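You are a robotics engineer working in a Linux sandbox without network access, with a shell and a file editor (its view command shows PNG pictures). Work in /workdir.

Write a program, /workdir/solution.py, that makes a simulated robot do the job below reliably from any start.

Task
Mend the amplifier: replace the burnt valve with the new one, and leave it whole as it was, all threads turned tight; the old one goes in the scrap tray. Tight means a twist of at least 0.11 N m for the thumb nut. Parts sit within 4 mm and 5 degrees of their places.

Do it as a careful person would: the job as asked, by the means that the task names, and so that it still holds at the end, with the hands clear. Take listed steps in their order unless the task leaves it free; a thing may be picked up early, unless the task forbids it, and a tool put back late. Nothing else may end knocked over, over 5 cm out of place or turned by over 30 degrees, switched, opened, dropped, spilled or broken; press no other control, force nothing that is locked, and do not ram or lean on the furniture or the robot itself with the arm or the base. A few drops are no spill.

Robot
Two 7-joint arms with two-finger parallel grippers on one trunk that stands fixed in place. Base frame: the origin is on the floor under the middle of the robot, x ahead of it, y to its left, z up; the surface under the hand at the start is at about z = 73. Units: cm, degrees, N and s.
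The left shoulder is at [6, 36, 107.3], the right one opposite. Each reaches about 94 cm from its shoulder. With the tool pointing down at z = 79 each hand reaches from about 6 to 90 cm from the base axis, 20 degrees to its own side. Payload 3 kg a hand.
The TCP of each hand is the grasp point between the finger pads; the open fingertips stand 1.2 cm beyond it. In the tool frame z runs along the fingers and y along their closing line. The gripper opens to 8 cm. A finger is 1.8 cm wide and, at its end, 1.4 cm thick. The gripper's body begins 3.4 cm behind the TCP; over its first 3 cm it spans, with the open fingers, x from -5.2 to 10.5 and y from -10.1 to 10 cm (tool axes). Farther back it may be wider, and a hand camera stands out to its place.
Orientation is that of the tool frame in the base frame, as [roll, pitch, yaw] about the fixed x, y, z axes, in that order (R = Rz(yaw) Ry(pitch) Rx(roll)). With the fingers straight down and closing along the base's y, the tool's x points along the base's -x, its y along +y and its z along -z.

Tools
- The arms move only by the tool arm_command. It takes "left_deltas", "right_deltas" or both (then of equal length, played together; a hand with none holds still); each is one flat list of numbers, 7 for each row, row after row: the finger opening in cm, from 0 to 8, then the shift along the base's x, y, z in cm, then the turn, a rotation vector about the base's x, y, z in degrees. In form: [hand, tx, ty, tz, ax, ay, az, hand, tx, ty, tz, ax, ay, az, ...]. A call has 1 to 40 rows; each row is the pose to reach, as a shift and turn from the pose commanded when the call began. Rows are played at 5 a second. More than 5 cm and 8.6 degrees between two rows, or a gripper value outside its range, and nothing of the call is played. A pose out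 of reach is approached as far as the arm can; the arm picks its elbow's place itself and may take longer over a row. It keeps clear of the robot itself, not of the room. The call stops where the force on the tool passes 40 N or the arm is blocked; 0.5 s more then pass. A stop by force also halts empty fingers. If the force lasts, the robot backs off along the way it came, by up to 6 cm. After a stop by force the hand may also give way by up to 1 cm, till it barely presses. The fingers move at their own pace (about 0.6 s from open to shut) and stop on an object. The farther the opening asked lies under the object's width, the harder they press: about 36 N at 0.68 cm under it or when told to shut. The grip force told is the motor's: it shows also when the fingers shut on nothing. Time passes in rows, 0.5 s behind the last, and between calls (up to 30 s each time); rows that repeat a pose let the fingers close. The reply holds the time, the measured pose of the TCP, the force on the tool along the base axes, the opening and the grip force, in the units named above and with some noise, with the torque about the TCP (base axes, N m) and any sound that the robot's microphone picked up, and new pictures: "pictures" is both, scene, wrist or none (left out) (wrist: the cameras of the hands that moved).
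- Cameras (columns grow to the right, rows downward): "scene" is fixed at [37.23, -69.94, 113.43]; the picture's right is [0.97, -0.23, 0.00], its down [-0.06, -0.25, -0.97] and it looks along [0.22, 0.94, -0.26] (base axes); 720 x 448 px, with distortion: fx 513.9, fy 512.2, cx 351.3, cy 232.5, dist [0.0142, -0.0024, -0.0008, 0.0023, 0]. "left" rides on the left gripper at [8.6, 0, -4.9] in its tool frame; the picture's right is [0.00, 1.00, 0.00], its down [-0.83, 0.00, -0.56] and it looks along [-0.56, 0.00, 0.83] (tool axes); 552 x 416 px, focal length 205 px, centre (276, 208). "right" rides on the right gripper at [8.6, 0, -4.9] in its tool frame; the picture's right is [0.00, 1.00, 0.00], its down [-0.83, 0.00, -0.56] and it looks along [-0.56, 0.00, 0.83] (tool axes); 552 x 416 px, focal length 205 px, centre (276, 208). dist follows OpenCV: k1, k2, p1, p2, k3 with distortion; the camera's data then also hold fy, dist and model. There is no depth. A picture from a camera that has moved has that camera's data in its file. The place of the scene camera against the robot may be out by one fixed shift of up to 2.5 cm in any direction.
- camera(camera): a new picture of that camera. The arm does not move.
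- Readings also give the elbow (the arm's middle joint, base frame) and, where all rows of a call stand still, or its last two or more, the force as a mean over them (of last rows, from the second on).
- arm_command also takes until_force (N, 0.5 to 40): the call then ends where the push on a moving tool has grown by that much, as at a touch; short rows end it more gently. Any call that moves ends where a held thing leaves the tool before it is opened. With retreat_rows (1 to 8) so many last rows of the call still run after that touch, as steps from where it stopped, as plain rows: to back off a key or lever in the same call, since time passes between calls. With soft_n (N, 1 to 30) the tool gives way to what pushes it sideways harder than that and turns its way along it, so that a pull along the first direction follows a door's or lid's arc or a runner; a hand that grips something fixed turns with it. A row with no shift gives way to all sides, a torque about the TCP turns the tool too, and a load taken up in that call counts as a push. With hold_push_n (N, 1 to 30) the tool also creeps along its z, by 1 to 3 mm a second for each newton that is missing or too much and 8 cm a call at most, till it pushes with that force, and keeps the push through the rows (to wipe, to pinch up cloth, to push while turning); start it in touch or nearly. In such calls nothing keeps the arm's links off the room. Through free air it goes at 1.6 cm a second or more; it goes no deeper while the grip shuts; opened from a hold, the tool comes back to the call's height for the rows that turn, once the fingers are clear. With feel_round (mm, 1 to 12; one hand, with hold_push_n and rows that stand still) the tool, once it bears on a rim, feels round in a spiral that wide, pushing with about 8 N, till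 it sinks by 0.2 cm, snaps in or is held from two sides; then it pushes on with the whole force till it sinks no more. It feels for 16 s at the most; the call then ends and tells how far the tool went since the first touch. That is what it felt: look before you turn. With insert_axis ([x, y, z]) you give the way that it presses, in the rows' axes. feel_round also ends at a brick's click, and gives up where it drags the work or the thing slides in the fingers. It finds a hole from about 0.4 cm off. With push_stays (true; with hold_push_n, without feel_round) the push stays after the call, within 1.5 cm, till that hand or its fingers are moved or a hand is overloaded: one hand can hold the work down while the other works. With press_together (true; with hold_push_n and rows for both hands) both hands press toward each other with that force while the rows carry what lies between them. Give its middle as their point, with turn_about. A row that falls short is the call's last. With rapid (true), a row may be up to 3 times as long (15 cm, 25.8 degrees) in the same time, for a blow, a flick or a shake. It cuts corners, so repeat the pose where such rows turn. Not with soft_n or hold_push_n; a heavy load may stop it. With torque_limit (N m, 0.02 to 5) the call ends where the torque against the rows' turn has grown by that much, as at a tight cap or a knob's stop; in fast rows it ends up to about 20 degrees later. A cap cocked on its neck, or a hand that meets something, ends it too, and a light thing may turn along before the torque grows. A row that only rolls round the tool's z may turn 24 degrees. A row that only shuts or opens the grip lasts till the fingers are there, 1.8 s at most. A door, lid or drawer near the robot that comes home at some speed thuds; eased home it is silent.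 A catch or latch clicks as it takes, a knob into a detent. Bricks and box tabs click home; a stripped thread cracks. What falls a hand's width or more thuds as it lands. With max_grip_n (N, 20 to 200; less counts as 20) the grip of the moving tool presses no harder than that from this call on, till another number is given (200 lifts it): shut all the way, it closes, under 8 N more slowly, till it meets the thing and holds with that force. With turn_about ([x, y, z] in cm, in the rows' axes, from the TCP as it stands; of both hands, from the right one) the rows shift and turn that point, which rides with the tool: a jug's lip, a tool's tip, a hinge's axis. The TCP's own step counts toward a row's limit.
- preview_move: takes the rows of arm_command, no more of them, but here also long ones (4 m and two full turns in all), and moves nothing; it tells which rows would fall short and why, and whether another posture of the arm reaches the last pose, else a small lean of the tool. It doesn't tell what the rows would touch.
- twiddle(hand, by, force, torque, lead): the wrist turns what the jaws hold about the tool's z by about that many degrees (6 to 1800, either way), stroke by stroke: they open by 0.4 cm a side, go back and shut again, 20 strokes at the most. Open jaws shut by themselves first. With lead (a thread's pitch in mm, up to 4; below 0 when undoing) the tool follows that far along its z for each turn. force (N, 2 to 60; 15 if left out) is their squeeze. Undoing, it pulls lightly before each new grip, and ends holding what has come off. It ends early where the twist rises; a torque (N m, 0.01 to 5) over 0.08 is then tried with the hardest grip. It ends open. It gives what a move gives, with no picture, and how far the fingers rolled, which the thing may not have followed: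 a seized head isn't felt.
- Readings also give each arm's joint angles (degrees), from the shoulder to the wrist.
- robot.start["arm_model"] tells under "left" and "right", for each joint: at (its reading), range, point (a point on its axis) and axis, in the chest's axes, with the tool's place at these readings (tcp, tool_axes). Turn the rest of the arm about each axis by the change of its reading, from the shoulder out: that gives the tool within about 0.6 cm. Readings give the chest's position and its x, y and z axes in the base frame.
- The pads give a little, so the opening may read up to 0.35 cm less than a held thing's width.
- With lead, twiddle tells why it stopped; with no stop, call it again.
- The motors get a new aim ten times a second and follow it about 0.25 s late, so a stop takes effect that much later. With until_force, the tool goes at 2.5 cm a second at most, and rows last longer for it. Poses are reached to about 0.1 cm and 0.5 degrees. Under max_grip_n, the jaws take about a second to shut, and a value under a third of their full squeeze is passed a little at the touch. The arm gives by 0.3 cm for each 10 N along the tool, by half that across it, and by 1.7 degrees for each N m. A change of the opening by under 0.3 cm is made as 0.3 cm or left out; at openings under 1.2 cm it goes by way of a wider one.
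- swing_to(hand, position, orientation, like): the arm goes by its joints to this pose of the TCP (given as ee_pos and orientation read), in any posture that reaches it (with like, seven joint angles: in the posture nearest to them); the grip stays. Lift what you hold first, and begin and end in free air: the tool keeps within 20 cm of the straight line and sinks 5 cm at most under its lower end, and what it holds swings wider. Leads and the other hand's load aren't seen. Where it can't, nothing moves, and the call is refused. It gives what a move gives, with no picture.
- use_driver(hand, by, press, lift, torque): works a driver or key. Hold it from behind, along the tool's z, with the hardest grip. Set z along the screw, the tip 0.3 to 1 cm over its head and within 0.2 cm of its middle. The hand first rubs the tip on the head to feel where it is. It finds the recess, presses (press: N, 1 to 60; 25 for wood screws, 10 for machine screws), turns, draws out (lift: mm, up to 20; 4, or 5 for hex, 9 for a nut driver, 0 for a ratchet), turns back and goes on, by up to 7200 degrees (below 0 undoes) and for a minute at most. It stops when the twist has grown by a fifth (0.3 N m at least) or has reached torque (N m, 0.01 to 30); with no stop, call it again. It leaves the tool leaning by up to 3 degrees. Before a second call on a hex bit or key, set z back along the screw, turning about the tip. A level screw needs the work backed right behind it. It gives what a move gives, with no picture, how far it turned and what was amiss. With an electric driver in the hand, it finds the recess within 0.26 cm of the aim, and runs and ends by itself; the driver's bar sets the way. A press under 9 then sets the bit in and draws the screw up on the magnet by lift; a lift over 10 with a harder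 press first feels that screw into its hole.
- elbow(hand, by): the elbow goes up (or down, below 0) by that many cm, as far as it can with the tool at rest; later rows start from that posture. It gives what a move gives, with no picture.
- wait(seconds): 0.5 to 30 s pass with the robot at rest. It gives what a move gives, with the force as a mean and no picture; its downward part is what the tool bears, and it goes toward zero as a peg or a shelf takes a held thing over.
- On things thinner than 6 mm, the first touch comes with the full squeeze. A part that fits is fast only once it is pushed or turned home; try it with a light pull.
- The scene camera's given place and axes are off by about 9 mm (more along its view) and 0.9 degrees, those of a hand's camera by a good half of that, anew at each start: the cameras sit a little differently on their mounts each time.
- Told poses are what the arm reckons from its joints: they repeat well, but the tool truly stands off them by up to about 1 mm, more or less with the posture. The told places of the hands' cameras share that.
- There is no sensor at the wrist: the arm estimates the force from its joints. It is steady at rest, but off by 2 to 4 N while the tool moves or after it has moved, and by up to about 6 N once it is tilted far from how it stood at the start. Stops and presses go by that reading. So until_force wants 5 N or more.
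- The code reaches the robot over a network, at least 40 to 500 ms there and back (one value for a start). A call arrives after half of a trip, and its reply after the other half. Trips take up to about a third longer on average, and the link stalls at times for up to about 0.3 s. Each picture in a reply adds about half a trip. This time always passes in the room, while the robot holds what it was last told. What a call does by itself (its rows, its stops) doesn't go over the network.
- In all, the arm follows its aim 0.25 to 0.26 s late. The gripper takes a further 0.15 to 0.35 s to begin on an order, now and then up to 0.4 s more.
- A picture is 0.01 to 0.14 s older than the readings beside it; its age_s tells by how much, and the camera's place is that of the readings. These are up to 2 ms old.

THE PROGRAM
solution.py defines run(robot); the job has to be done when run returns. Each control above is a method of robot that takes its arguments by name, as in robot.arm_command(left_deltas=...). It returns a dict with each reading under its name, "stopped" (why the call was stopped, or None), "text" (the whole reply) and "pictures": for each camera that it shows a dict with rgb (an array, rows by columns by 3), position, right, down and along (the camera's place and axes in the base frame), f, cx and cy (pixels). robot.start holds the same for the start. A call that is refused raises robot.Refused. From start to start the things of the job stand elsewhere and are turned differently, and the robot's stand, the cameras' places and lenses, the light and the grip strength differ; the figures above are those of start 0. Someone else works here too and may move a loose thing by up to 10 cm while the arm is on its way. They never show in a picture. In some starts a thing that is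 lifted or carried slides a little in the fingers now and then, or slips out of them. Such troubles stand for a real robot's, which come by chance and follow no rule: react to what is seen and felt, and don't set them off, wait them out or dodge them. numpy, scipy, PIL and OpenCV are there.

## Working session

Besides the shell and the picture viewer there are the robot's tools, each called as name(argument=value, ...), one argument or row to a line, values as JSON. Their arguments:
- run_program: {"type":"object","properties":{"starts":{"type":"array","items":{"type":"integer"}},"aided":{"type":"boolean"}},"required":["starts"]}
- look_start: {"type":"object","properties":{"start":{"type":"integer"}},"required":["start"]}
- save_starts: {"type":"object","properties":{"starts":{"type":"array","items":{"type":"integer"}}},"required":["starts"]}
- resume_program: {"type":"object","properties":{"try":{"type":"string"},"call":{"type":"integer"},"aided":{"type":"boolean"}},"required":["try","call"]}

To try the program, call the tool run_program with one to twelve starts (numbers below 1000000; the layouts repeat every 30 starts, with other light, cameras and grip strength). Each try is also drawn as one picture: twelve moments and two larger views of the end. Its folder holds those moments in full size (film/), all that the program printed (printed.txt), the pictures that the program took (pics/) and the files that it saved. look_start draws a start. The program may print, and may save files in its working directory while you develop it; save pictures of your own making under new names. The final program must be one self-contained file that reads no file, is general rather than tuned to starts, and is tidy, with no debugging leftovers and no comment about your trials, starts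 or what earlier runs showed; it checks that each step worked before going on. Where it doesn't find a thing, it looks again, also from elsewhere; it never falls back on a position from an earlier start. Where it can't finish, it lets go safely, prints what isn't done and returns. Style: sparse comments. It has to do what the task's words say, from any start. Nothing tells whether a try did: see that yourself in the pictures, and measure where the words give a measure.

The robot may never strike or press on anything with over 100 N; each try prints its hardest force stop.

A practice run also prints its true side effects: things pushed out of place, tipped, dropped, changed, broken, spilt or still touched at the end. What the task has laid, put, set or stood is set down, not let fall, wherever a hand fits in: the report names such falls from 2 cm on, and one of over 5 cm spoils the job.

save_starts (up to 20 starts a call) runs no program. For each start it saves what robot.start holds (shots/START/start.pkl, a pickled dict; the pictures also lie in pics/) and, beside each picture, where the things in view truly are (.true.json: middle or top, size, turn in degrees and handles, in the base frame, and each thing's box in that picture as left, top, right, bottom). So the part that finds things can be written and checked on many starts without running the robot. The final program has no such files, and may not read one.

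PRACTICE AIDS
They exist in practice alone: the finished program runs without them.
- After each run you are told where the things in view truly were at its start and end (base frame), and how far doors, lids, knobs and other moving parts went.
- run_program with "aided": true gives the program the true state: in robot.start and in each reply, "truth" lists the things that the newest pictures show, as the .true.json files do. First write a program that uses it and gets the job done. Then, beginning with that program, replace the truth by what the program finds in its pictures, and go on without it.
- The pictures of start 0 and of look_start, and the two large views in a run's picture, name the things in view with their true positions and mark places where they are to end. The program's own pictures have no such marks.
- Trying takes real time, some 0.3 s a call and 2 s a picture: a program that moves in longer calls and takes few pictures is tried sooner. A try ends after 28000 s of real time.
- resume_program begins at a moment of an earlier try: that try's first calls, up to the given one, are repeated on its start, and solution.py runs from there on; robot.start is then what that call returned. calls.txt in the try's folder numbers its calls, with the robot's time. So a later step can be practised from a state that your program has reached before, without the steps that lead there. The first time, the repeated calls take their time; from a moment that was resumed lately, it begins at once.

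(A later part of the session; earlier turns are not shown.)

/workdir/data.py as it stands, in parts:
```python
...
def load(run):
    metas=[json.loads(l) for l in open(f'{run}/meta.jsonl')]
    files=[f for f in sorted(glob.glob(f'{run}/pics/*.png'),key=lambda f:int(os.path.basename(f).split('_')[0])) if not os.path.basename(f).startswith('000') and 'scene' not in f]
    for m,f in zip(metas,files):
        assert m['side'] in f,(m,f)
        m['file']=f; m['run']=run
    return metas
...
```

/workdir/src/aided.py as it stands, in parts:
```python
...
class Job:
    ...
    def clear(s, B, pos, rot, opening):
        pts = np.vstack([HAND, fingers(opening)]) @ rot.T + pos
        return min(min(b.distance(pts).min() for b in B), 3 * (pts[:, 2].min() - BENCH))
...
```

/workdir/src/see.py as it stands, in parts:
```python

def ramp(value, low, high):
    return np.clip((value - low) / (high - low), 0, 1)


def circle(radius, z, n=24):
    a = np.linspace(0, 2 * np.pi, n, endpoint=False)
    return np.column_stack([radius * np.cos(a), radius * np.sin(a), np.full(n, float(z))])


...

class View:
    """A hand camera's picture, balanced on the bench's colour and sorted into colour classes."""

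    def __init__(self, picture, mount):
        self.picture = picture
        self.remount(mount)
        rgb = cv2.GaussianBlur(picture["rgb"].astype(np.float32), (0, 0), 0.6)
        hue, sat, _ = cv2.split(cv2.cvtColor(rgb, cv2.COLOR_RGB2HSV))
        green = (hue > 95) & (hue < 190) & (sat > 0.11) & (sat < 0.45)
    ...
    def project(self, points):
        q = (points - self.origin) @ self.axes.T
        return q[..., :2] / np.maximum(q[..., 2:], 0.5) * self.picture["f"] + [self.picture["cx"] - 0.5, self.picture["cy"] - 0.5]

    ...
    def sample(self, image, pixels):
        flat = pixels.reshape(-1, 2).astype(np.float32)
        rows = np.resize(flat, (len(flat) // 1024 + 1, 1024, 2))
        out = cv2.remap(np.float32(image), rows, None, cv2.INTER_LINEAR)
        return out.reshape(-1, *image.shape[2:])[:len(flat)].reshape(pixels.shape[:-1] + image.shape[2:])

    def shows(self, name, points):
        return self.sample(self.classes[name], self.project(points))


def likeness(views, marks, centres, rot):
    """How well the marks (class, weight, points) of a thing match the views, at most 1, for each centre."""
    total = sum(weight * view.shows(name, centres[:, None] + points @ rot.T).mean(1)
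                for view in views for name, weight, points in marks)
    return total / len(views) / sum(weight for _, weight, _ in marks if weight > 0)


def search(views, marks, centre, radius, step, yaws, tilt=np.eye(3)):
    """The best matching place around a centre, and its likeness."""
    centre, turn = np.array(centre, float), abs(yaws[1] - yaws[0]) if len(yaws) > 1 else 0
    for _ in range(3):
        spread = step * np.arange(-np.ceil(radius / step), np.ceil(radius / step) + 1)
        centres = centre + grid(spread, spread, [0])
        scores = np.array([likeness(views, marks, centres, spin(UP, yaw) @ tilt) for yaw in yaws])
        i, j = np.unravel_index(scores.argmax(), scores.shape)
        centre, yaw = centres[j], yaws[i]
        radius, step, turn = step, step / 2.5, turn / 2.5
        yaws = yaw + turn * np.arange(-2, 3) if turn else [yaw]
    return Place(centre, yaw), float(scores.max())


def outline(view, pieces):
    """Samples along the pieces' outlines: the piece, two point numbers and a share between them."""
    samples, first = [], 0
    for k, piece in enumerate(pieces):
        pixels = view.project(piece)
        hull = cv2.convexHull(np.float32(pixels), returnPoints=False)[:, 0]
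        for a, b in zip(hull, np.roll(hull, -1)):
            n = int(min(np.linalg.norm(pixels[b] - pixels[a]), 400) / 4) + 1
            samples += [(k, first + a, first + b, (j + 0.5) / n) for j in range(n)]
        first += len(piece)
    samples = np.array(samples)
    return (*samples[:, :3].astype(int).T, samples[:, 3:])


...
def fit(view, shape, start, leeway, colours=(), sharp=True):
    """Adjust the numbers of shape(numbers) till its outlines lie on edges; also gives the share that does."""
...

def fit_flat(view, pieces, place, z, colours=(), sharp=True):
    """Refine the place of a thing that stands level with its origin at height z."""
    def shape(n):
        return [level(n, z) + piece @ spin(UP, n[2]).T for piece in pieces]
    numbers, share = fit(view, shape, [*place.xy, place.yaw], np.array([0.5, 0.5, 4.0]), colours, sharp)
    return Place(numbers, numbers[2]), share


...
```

View /workdir/v/a.png

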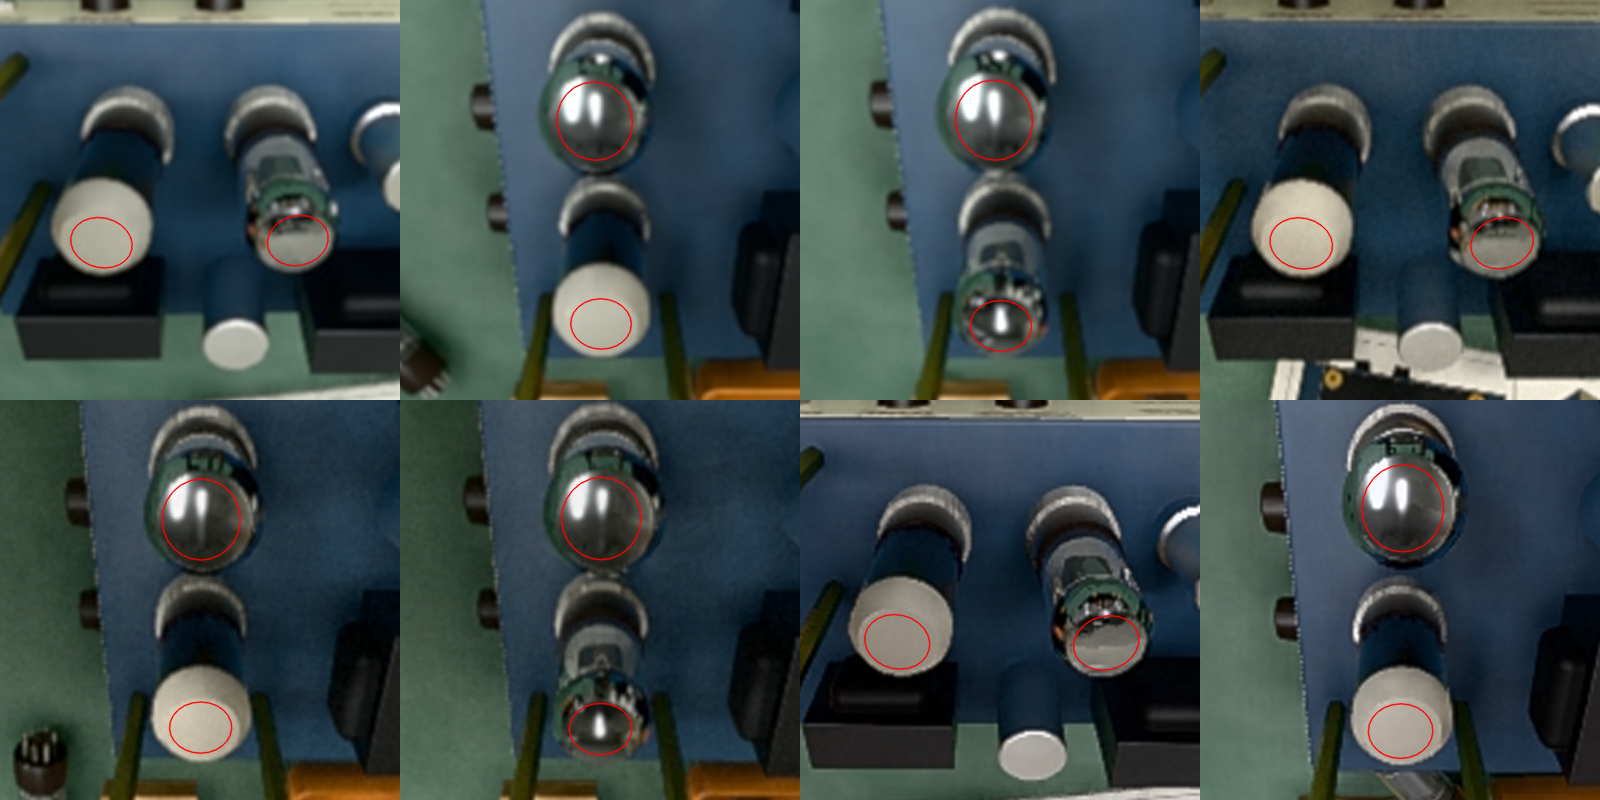

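```bash
cd /workdir
cp src/core.py src/core_aided.bak
cat > src/core.py <<'E'
"""Replace the amplifier's burnt valve: strip it, swap the valve, rebuild it. Lengths in cm, angles in degrees."""
from collections import namedtuple
from itertools import product

import cv2
import numpy as np
from numpy.linalg import inv, norm
from scipy.optimize import least_squares
from scipy.spatial.transform import Rotation

BENCH, CHASSIS, PLATE, ABOVE = 73.0, 79.3, 88.9, 96.0
X, Y, UP = np.eye(3)


class Setback(Exception):
    """A step went wrong and may be tried again."""


# Geometry

def spin(axis, degrees):
    return Rotation.from_rotvec(np.radians(degrees) * np.asarray(axis, float)).as_matrix()


def upright(yaw):
    """Fingers down; at yaw 0 they close along y and the camera is on the robot's side."""
    return spin(UP, yaw) @ np.diag([-1.0, 1.0, -1.0])


def heading(v):
    return float(np.degrees(np.arctan2(v[1], v[0])))


def wrap(angle, period=360):
    return (angle + period / 2) % period - period / 2


def level(point, z):
    return np.array([point[0], point[1], z], float)


def apart(a, b):
    return float(np.hypot(a[0] - b[0], a[1] - b[1]))


def frame(pos, rot=np.eye(3)):
    pose = np.eye(4)
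    pose[:3, :3], pose[:3, 3] = rot, pos
    return pose


def split(pose):
    return pose[:3, 3], pose[:3, :3]


def carry(pose, points):
    return points @ pose[:3, :3].T + pose[:3, 3]


def differ(a, b, cm, degrees):
    shift, turn = split(inv(a) @ b)
    return norm(shift) > cm or Rotation.from_matrix(turn).magnitude() > np.radians(degrees)


def grid(xs, ys, zs):
    return np.stack(np.meshgrid(xs, ys, zs, indexing="ij"), -1).reshape(-1, 3).astype(float)


def circle(radius, *heights, n=24):
    a = np.linspace(0, 2 * np.pi, n, endpoint=False)
    return np.vstack([np.column_stack([radius * np.cos(a), radius * np.sin(a), np.full(n, z)]) for z in heights])


def corners(hx, hy, *heights):
    return grid((-hx, hx), (-hy, hy), heights)


def border(hx, hy, z):
    along = np.linspace(-0.8, 0.8, 4)
    return np.vstack([grid(hx * along, (-hy, hy), [z]), grid((-hx, hx), hy * along, [z])])


def slab(xs, ys, z):
    return grid(*(np.linspace(lo, hi, int((hi - lo) / 0.7) + 2) for lo, hi in (xs, ys)), [z])


def around(centres, *points):
    return (centres[:, None] + np.vstack(points)).reshape(-1, 3)


class Place:
    """A position and yaw on the bench."""

    def __init__(self, xy, yaw=0.0):
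        self.xy, self.yaw = np.array(xy[:2], float), float(yaw)

    def pose(self, z=0.0):
        return frame(level(self.xy, z), spin(UP, self.yaw))

    def at(self, dx=0.0, dy=0.0, z=0.0):
        return carry(self.pose(), np.array([dx, dy, z]))

    def local(self, points):
        return carry(inv(self.pose()), points)
E
cat > src/arm.py <<'E'


# The arms

class Arm:
    def __init__(self, robot, side):
        self.robot, self.side = robot, side
        self.sign = 1 if side == "left" else -1
        self.shoulder = np.array([6, 36 * self.sign])
        self.mount, self.amp, self.load, self.sounds = np.zeros(6), None, None, ""
        self.read(robot.start, anew=True)
        self.opening = min(self.gap, 8.0)

    def read(self, reply, anew=False):
        self.pos = np.array(reply[self.side + "_ee_pos"], float)
        self.rot = Rotation.from_euler("xyz", reply[self.side + "_orientation"], degrees=True).as_matrix()
        self.gap, self.roll = reply[self.side + "_finger_gap"], reply[self.side + "_joint angles"][6]
        self.sounds += "".join(line for line in reply["text"].splitlines() if line.startswith("heard"))
        if anew:
            self.aim, self.aim_rot = self.pos, self.rot
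        return reply

    @property
    def pose(self):
        return frame(self.pos, self.rot)

    def bearing(self, pos):
        return heading(pos[:2] - self.shoulder)

    def facing(self, pos, roll):
        """The upright hand whose last joint stands at about this angle."""
        return upright(self.bearing(pos) + self.sign * roll)

    def strain(self, pos, rot):
        """How awkward a pose is: about 1 where the arm no longer reaches it."""
        roll = wrap(self.sign * (heading(rot[:, 1]) - 90 - self.bearing(pos)) + 45) - 45
        reach = apart(pos, self.shoulder)
        return (0.1 * max(0, roll - 100, -170 - roll) + 0.001 * abs(roll + 30)
                + 0.2 * max(0, reach - 76) + 0.02 * max(0, 42 - reach))

    def play(self, poses, **options):
        rows = []
        for opening, pos, rot in poses:
            turn = Rotation.from_matrix(rot @ self.aim_rot.T).as_rotvec(degrees=True)
            rows += [float(x) for x in (opening, *(pos - self.aim), *turn)]
        reply = self.robot.arm_command(**{self.side + "_deltas": rows}, pictures="none", **options)
        self.opening, self.aim, self.aim_rot = poses[-1]
        self.read(reply, anew=bool(reply["stopped"]) or "hold_push_n" in options)
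        if self.load and (self.gap < self.load.width - 0.6 or "left the" in (reply["stopped"] or "")):
            part, self.load = self.load.part, None
            part.near = self.pos
            raise Setback(f"the {part.name} slipped out of the fingers")
        return reply

    def path(self, pos, rot, step):
        """Rows to a pose, rolling the way that keeps the wrist within its range."""
        rel = self.aim_rot.T @ rot
        quat = Rotation.from_matrix(rel).as_quat()
        roll = np.degrees(2 * np.arctan2(quat[2], quat[3]))
        wrist = self.roll - self.sign * (self.bearing(pos) - self.bearing(self.pos))
        roll = min(roll + 360.0 * np.arange(-2, 3), key=lambda r: abs(wrist - self.sign * r + 45) + 0.1 * abs(r))
        swing = Rotation.from_matrix(rel @ spin(UP, -roll)).as_rotvec()
        shift, tilt = pos - self.aim, np.degrees(norm(swing))
        per_row = 20 if tilt < 0.01 and norm(shift) < 0.001 else 8
        n = max(1, int(np.ceil(max(norm(shift) / step, np.hypot(tilt, roll) / per_row))))
        return [(self.opening, self.aim + shift * t,
                 self.aim_rot @ Rotation.from_rotvec(swing * t).as_matrix() @ spin(UP, roll * t))
                for t in np.arange(1, n + 1) / n]

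    def move(self, pos, rot=None, step=None, **options):
        """Go straight to a pose; tells whether something stopped it."""
        step = step or (2.5 if self.load else 4.0)
        rows = self.path(np.array(pos, float), self.aim_rot if rot is None else rot, step)
        rows.append(rows[-1])
        return any(self.play(rows[k:k + 40], **options)["stopped"] for k in range(0, len(rows), 40))

    def go(self, pos, rot=None, step=None):
        """A move through free air, which has to arrive."""
        if self.move(pos, rot, step) or norm(self.pos - self.aim) > 0.8:
            self.aim, self.aim_rot = self.pos, self.rot
            raise Setback(f"the {self.side} hand did not get where it was sent")

    def rise(self):
        """Up till the hand and its load clear everything on the bench."""
        z = ABOVE
        if self.load:
            z = max(z, 91.8 - self.load.lowest(self.aim_rot))
        if self.aim[2] < z - 0.2:
            self.go(level(self.aim, z), step=2.0 if self.load else 3.0)
        return z

    def travel(self, pos, rot, opening=None):
        over = max(self.rise(), pos[2])
        self.opening = opening or self.opening
        self.go(level(pos, over), rot)
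        if pos[2] < over:
            self.go(pos)

    def trim(self):
        """Take out the sideways error that a move has left."""
        error = level(self.aim - self.pos, 0)
        if norm(error) > 0.05:
            self.go(self.aim + error)

    def touch(self, z, force=7.0, step=0.25):
        """Sink to z or to the first touch; gives the height of the touch, or None."""
        return self.pos[2] if self.move(level(self.aim, z), step=step, until_force=force) else None

    def reach_down(self, z):
        touched = self.touch(z, step=0.45)
        if touched is not None and touched > z + 0.25:
            raise Setback("the fingers met something on their way down")

    def grip(self, load, slack=0.3):
        self.play([(max(0.0, load.width - 1.3), self.aim, self.aim_rot)] * 3)
        if abs(self.gap - load.width) > slack:
            self.release(load.opening)
            raise Setback(f"the fingers did not get hold of the {load.part.name}")
        self.load = load

    def release(self, opening):
        self.load = None
        self.play([(opening, self.aim, self.aim_rot)] * 2)

    def strokes(self, count, way, axis):
        """Turn a nut off (way 1) or on (way -1) in wide wrist strokes that follow its thread."""
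        rolls = np.linspace(-130, 100, 11)[::way * self.sign]
        heights = np.clip(self.aim[2] + way * 0.051 * np.linspace(0, count, 10 * count + 1), 90.3, 90.82)
        for k in range(count):
            zs = heights[10 * k:10 * k + 11]
            rows = [(1.1 if way > 0 else 1.45, level(axis, z), self.facing(axis, q)) for z, q in zip(zs, rolls)]
            rows.append(rows[-1])
            if k < count - 1:
                rows += [(2.8, level(axis, zs[-1]), self.facing(axis, q)) for q in (*rolls[::-1], rolls[0])]
            if self.play(rows)["stopped"]:
                raise Setback("the hand was stopped while turning a nut")

    def stroke_start(self, way, axis):
        return self.facing(axis, -130 if way * self.sign > 0 else 100)

    def look(self):
        return View(self.robot.camera(camera=self.side)["pictures"][self.side], self.mount)

    def rest(self):
        pos = np.array([45, 46.0 * self.sign, 108])
        if norm(self.aim - pos) < 1:
            return
        try:
            self.travel(pos, upright(0), None if self.load else 8.0)
        except Setback:
            self.read(self.robot.swing_to(hand=self.side, position=list(pos), orientation=[180, 0, 180],
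                                          like=[10, 0, 0, 110, 0, 70, 10]), anew=True)
E
cat > src/room.py <<'E'


# Room for the hand

HAND = np.vstack([slab((-3.1, 3.1), (-10.2, 10.2), -3.4), slab((-3.1, 3.1), (-10.2, 10.2), -9.0),
                  slab((-5.2, -3.1), (-2, 2), -4.5), slab((3.1, 11), (-1.6, 1.6), -4.2),
                  slab((-5.2, 5.2), (-5.2, 5.2), -12.0)])


def hand(opening):
    finger = np.vstack([slab((-0.9, 0.9), (opening / 2, opening / 2 + thick), z)
                        for z, thick in ((1.2, 1.4), (-0.8, 1.5), (-1.8, 2.0), (-2.8, 2.5))])
    return np.vstack([HAND, finger, finger * [1, -1, 1]])


def clearance(obstacles, points):
    if points[:, 2].min() < BENCH:
        return -1.0
    return min(obstacle.distance(points).min() for obstacle in obstacles)


class Block:
    """An upright box that stands on the bench."""

    def __init__(self, place, xs, ys, top):
        self.place, self.top = place, top
        self.mid, self.half = np.mean([xs, ys], 1), np.ptp([xs, ys], axis=1) / 2

    def distance(self, points):
        p = self.place.local(points)
        out = np.column_stack([np.abs(p[:, :2] - self.mid) - self.half, p[:, 2] - self.top])
        return norm(np.maximum(out, 0), axis=1) + np.minimum(out.max(1), 0)


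class Clutter:
    """All that a view does not show as bare bench, taken to be as high as the small things on it."""
    CELL, CELLS, TOP = 0.15, 400, BENCH + 3.3

    def __init__(self, view, but=()):
        bare = np.float32(view.classes["bench"])
        for piece in but:
            hull = np.int32(cv2.convexHull(np.float32(view.project(piece))).round())
            cv2.fillConvexPoly(bare, hull, 1)
            cv2.polylines(bare, [hull], True, 1, 5)
        span = self.CELL * (np.arange(self.CELLS) - self.CELLS / 2)
        cells = level(view.origin, BENCH) + grid(span, span, [0])
        free = np.uint8(view.sample(bare, view.project(cells)) > 0.5).reshape(self.CELLS, -1)
        free = cv2.morphologyEx(free, cv2.MORPH_CLOSE, np.ones((3, 3), np.uint8))
        self.corner = cells[0, :2]
        self.room = cv2.distanceTransform(np.pad(free[1:-1, 1:-1], 1), cv2.DIST_L2, 5) * self.CELL

    def distance(self, points):
        i, j = np.clip(((points[:, :2] - self.corner) / self.CELL).round().astype(int), 0, self.CELLS - 1).T
        return np.hypot(self.room[i, j], np.maximum(points[:, 2] - self.TOP, 0))
E
python3 - <<'E'
s=open('src/see.py').read()
i=s.index('def circle('); j=s.index('class View')
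s=s[:i]+s[j:]
s=s.replace('\n\ndef ramp(','\n\n# Pictures\n\ndef ramp(',1).replace('np.linalg.norm','norm')
i=s.index('def search('); j=s.index('def outline(')
s=s[:i]+'''def search(view, marks, centre, radius, step, yaws, allowed=None):
    """The best matching place around a centre, and its likeness."""
    centre, turn = np.array(centre, float), abs(yaws[1] - yaws[0]) if len(yaws) > 1 else 0
    for _ in range(3):
        spread = step * np.arange(-np.ceil(radius / step), np.ceil(radius / step) + 1)
        centres = centre + grid(spread, spread, [0])
        if allowed:
            centres, allowed = centres[allowed(centres)], None
            if not len(centres):
                return Place(centre), 0.0
        scores = np.array([likeness(view, marks, centres, yaw) for yaw in yaws])
        i, j = np.unravel_index(scores.argmax(), scores.shape)
        centre, yaw = centres[j], yaws[i]
        radius, step, turn = step, step / 2.5, turn / 2.5
        yaws = yaw + turn * np.arange(-2, 3) if turn else [yaw]
    return Place(centre, yaw), float(scores.max())


'''+s[j:]
i=s.index('def likeness('); j=s.index('def search(')
s=s[:i]+'''def likeness(view, marks, centres, yaw):
    """How well the marks (class, weight, points) of a thing match the view, at most 1, for each centre."""
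    total = sum(weight * view.shows(name, centres[:, None] + points @ spin(UP, yaw).T).mean(1)
                for name, weight, points in marks)
    return total / sum(weight for _, weight, _ in marks if weight > 0)


'''+s[j:]
s=s[:s.index('def fit_flat(')].rstrip()+'\n'
open('src/see.py','w').write(s)
E
cat > src/things.py <<'E'


# The things of the job

STUDS = corners(2.8, 8.8, 0)
SOCKETS = (-4.6, 1.2)
WHOLE_AMP = [("brass", 1, around(STUDS, circle(0.5, 90.2, n=5))),
             ("dark", 0.7, grid((-3, -2, 2, 3), (-6, -3, 0, 3, 6), [PLATE])),
             ("blue", 0.5, grid((-4, -1, 2, 5), (-11.6, 11.6), [CHASSIS])),
             ("bench", -0.6, grid((-5, 0, 5), (-11, 0, 11), [CHASSIS]))]
LYING = spin(Y, 90)

Grasp = namedtuple("Grasp", "pose opening width cost handy tip", defaults=(0.0, False, 0.0))


class Look:
    """How a thing looks in one way of resting, with its origin `height` above the support."""

    def __init__(self, height, marks, pieces, grasps=None, colours=(), tilt=np.eye(3), period=180, step=0.8,
                 sharp=True, least=(0.6, 0.4), turns=(0,)):
        self.height, self.marks, self.pieces, self.grasps, self.colours = height, marks, pieces, grasps, colours
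        self.tilt, self.period, self.step, self.sharp, self.least, self.turns = tilt, period, step, sharp, least, turns

    def pose(self, place, floor):
        return place.pose(floor + self.height) @ frame(0, self.tilt)

    def outlines(self, pose):
        return [carry(pose, piece) for piece in self.pieces]

    def refine(self, view, place, floor):
        numbers, share = fit(view, lambda n: self.outlines(self.pose(Place(n, n[2]), floor)), [*place.xy, place.yaw],
                             np.array([0.5, 0.5, 4.0]), self.colours, self.sharp)
        return Sighting(self, Place(numbers, numbers[2] if self.period else 0), floor, share)

    def spot(self, view, centre, radius, floor=BENCH, allowed=None):
        """A sighting within a radius of a centre, or None."""
        yaws = np.arange(0, self.period or 1, 10.0) if len(self.turns) == 1 else [0]
        refused = []

        def open_to(centres):
            ok = allowed(centres) if allowed else np.ones(len(centres), bool)
            for xy in refused:
                ok &= norm(centres[:, :2] - xy, axis=1) > 2
            return ok

        for _ in range(3):
            place, alike = search(view, self.marks, level(centre, floor + self.height), radius, self.step, yaws, open_to)
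            if alike < self.least[0]:
                break
            seen = max((self.refine(view, Place(place.xy, place.yaw + turn), floor) for turn in self.turns),
                       key=lambda seen: seen.share)
            if seen.share > self.least[1] and apart(seen.place.xy, place.xy) < 2:
                return seen
            refused.append(place.xy)
        return None

    def held(self, view, pose):
        """The pose of the thing near the one expected between the fingers, or None."""
        def shifted(n):
            return start @ frame(n[:3], Rotation.from_rotvec(n[3:], degrees=True).as_matrix())

        best, most = None, 0.45
        for dx, dz, tilt in sorted(product((0, -0.3, 0.3, -0.6, 0.6), (0, -0.3, -0.6, 0.3), (0, -12, 12)), key=norm):
            start = frame(dz * UP) @ pose @ frame(dx * X, spin(Y, tilt))
            numbers, share = fit(view, lambda n: self.outlines(shifted(n)), np.zeros(6),
                                 np.array([0.5, 0.1, 0.5, 1, 5, 1]), self.colours if self.step > 0.5 else ())
            if share > most:
                best, most = shifted(numbers), share
            if most > 0.72:
                break
        return best


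class Sighting(namedtuple("Sighting", "look place floor share")):
    @property
    def pose(self):
        return self.look.pose(self.place, self.floor)

    @property
    def pos(self):
        return self.pose[:3, 3]

    def likeness(self, view):
        return likeness(view, self.look.marks, self.pos[None], self.place.yaw)[0]

    def hand_pose(self, grasp):
        return self.place.pose(self.floor) @ grasp.pose


def nut_grasps():
    for yaw in range(0, 360, 15):
        yield Grasp(frame(1.42 * UP, upright(yaw)), 3.0, 1.88, handy=True)


def fallen_nut_grasps(yaws):
    """Grasps that let the wrist turn the nut's top upward by most of a right angle, and plain ones to drag it clear."""
    def grasps():
        for yaw in yaws:
            for flip, (lean, tip) in product((1, -1), ((-48, 73), (-25, 73), (0, 0))):
                if flip * lean == -25 and flip > 0 or flip < 0 and lean == -48:
                    continue
                rot = spin(UP, yaw) @ spin(Y, -lean) @ upright(90 - 90 * flip)
                low = (corners(0.9, 0, 1.2) @ rot.T)[:, 2].min()
                yield Grasp(frame((0.12 - low) * UP - level(rot[:, 2], 0) * 0.5, rot), 3.0, 1.88, 0.5 * (tip == 0),
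                            tip=-tip * flip)
    return grasps


def bar_grasps(z, opening, width):
    def grasps():
        yield Grasp(frame(z * UP, upright(0)), opening, width, handy=True)
        for dx, flip in product((0, -2, 2), (0, 180)):
            yield Grasp(frame([dx, 0, z], upright(flip)), opening, width, 0.3 + 0.05 * abs(dx))
    return grasps


def valve_grasps():
    for along, flip, skew, roll in product((-2.1, -1, 0, 1, 2, 3), (0, 180), range(-40, 41, 10), (0, -12, 12)):
        handy = (along, flip, skew, roll) == (-2.1, 0, 0, 0)
        rot = spin(UP, skew) @ spin(X, roll) @ upright(flip)
        opening = (3.3 + 1.8 * abs(np.sin(np.radians(skew)))) / np.cos(np.radians(skew)) + 1.0
        cost = 0.3 * (not handy) + 0.004 * abs(skew) + 0.015 * abs(roll) + 0.02 * abs(along)
        yield Grasp(frame([along, 0, 1.55] - rot[:, 2] * (0.7 if roll else 0), rot), opening, 3.08, cost, handy)


NUT_PIECES = [np.vstack([circle(0.98, -0.425, 0.425), circle(0.6, -0.875)]), circle(0.24, 0.425), circle(0.98, 0.425)]
NUT_TOP = [("brass", 1, circle(0.62, 0.425, n=8)), ("brass", -0.6, circle(1.25, 0.425, n=12)),
           ("brass", -0.15, circle(0, 0.425, n=1))]
NUT = Look(0.875, NUT_TOP, NUT_PIECES, nut_grasps, period=0, step=0.3, least=(0.45, 0.45))

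CAGE = Look(9.7, [("dark", 1, grid(np.linspace(-9.5, 9.5, 8), (-3.5, -1.8, 1.8, 3.5), [0])),
                  ("dark", -0.5, border(10.6, 4.6, 0)), ("light", 0.2, grid((-3, -1.5, 0, 1.5, 3), [0], [2.9]))],
            [corners(10, 4, 0)], bar_grasps(12.2, 4.0, 0.92), ("dark",), least=(0.65, 0.35))
DAMPER = Look(1.5, [("red", 1, grid(np.linspace(-4.6, 4.6, 6), (-1.6, 0, 1.6), [0])),
                    ("red", -0.7, border(5.6, 2.6, 0))],
              [corners(5, 2, 0, -1.5)], bar_grasps(1.4, 5.5, 3.94), ("red",), least=(0.75, 0.55))
TRAY = Look(3.2, [("orange", 1, grid(np.linspace(-5.6, 5.6, 6), (-3.6, -1.2, 1.2, 3.6), [0])),
                  ("orange", -0.7, border(6.9, 4.9, 0))],
            [np.vstack([corners(6.25, 3.6, 0, -3.1), corners(5.6, 4.25, 0, -3.1)])], colours=("other",))

BASE_MARKS = ("brown", 1, grid((-2.8, -2.1, -1.4), (-1, 0, 1), [0]))
BESIDE_VALVE = np.vstack([grid((-2.5, -1, 0.5, 2, 3.5), (-2.3, 2.3), [0]), grid((-5.6, 5.6), (-1, 0, 1), [0])])
VALVE = Look(1.55, [BASE_MARKS, ("grey", 1, grid((0.3, 1.2, 2.1, 3), (-0.7, 0, 0.7), [0])), ("bench", 0.7, BESIDE_VALVE)],
             [circle(1.53, -3.2, -1.0), np.vstack([circle(1.17, -1.0, 3.4), circle(0.6, 4.2)])], valve_grasps,
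             ("brown", "other"), LYING, 360, sharp=False, least=(0.8, 0.36))
BURNT = Look(1.55, [("dark", 1, grid((-2.8, -1.6, -0.4, 0.8, 2), (-1, 0, 1), [0])),
                    ("light", 0.7, grid((3.5, 3.9), (-0.6, 0, 0.6), [0])), ("dark", -0.7, BESIDE_VALVE)],
             [np.vstack([circle(1.53, -3.2, -1.0), circle(1.42, 2.8)]), np.vstack([circle(1.42, 3.2), circle(1.0, 4.3)])],
             valve_grasps, ("dark", "light"), LYING, 360, sharp=False, least=(0.65, 0.3))

NUT_BODY = NUT_PIECES[0]
CAGE_BODY = np.vstack([border(10, 4, -9.7), corners(10, 4, 0, -9.7), grid((-6, -2, 2, 6), [0], [-9.7])])
DAMPER_BODY = np.vstack([border(5, 2, -1.5), corners(5, 2, 0, -1.5)])
VALVE_BODY = np.vstack([circle(1.55, -3.2, -1.0, n=12), circle(1.45, 1.2, 3.5, n=12), circle(0.9, -4.4, 4.4, n=6)])


class Part:
    """A movable thing: its seat on the amplifier (x, y, yaw, floor), the arm that fits it, and where it is."""

    def __init__(self, name, looks, body, arm, seat=None, parking=(-16, -8)):
        self.name, self.looks, self.body, self.arm, self.parking = name, looks, body, arm, parking
        self.seat, self.fitted = seat, seat is not None
        self.near, self.yaw = None, 0.0

    def spot(self, view, centre, radius, floor=BENCH, allowed=None):
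        found = [seen for look in self.looks if (seen := look.spot(view, centre, radius, floor, allowed))]
        if not found:
            return None
        seen = max(found, key=lambda seen: seen.share)
        if seen.look.period == 180:
            seen.place.yaw = self.yaw + wrap(seen.place.yaw - self.yaw, 180)
        return seen


class Load:
    """A part in the fingers: its pose in the tool's frame, and the attitude to lay it down in."""

    def __init__(self, part, pose, width, opening, attitude):
        self.part, self.pose, self.width, self.opening, self.attitude = part, pose, width, opening, attitude
        self.last_seen = None

    def lowest(self, rot):
        return (carry(self.pose, self.part.body) @ rot.T)[:, 2].min()

    def hand_for(self, pose):
        return split(pose @ inv(self.pose))
E
```

```text
(no output)
```

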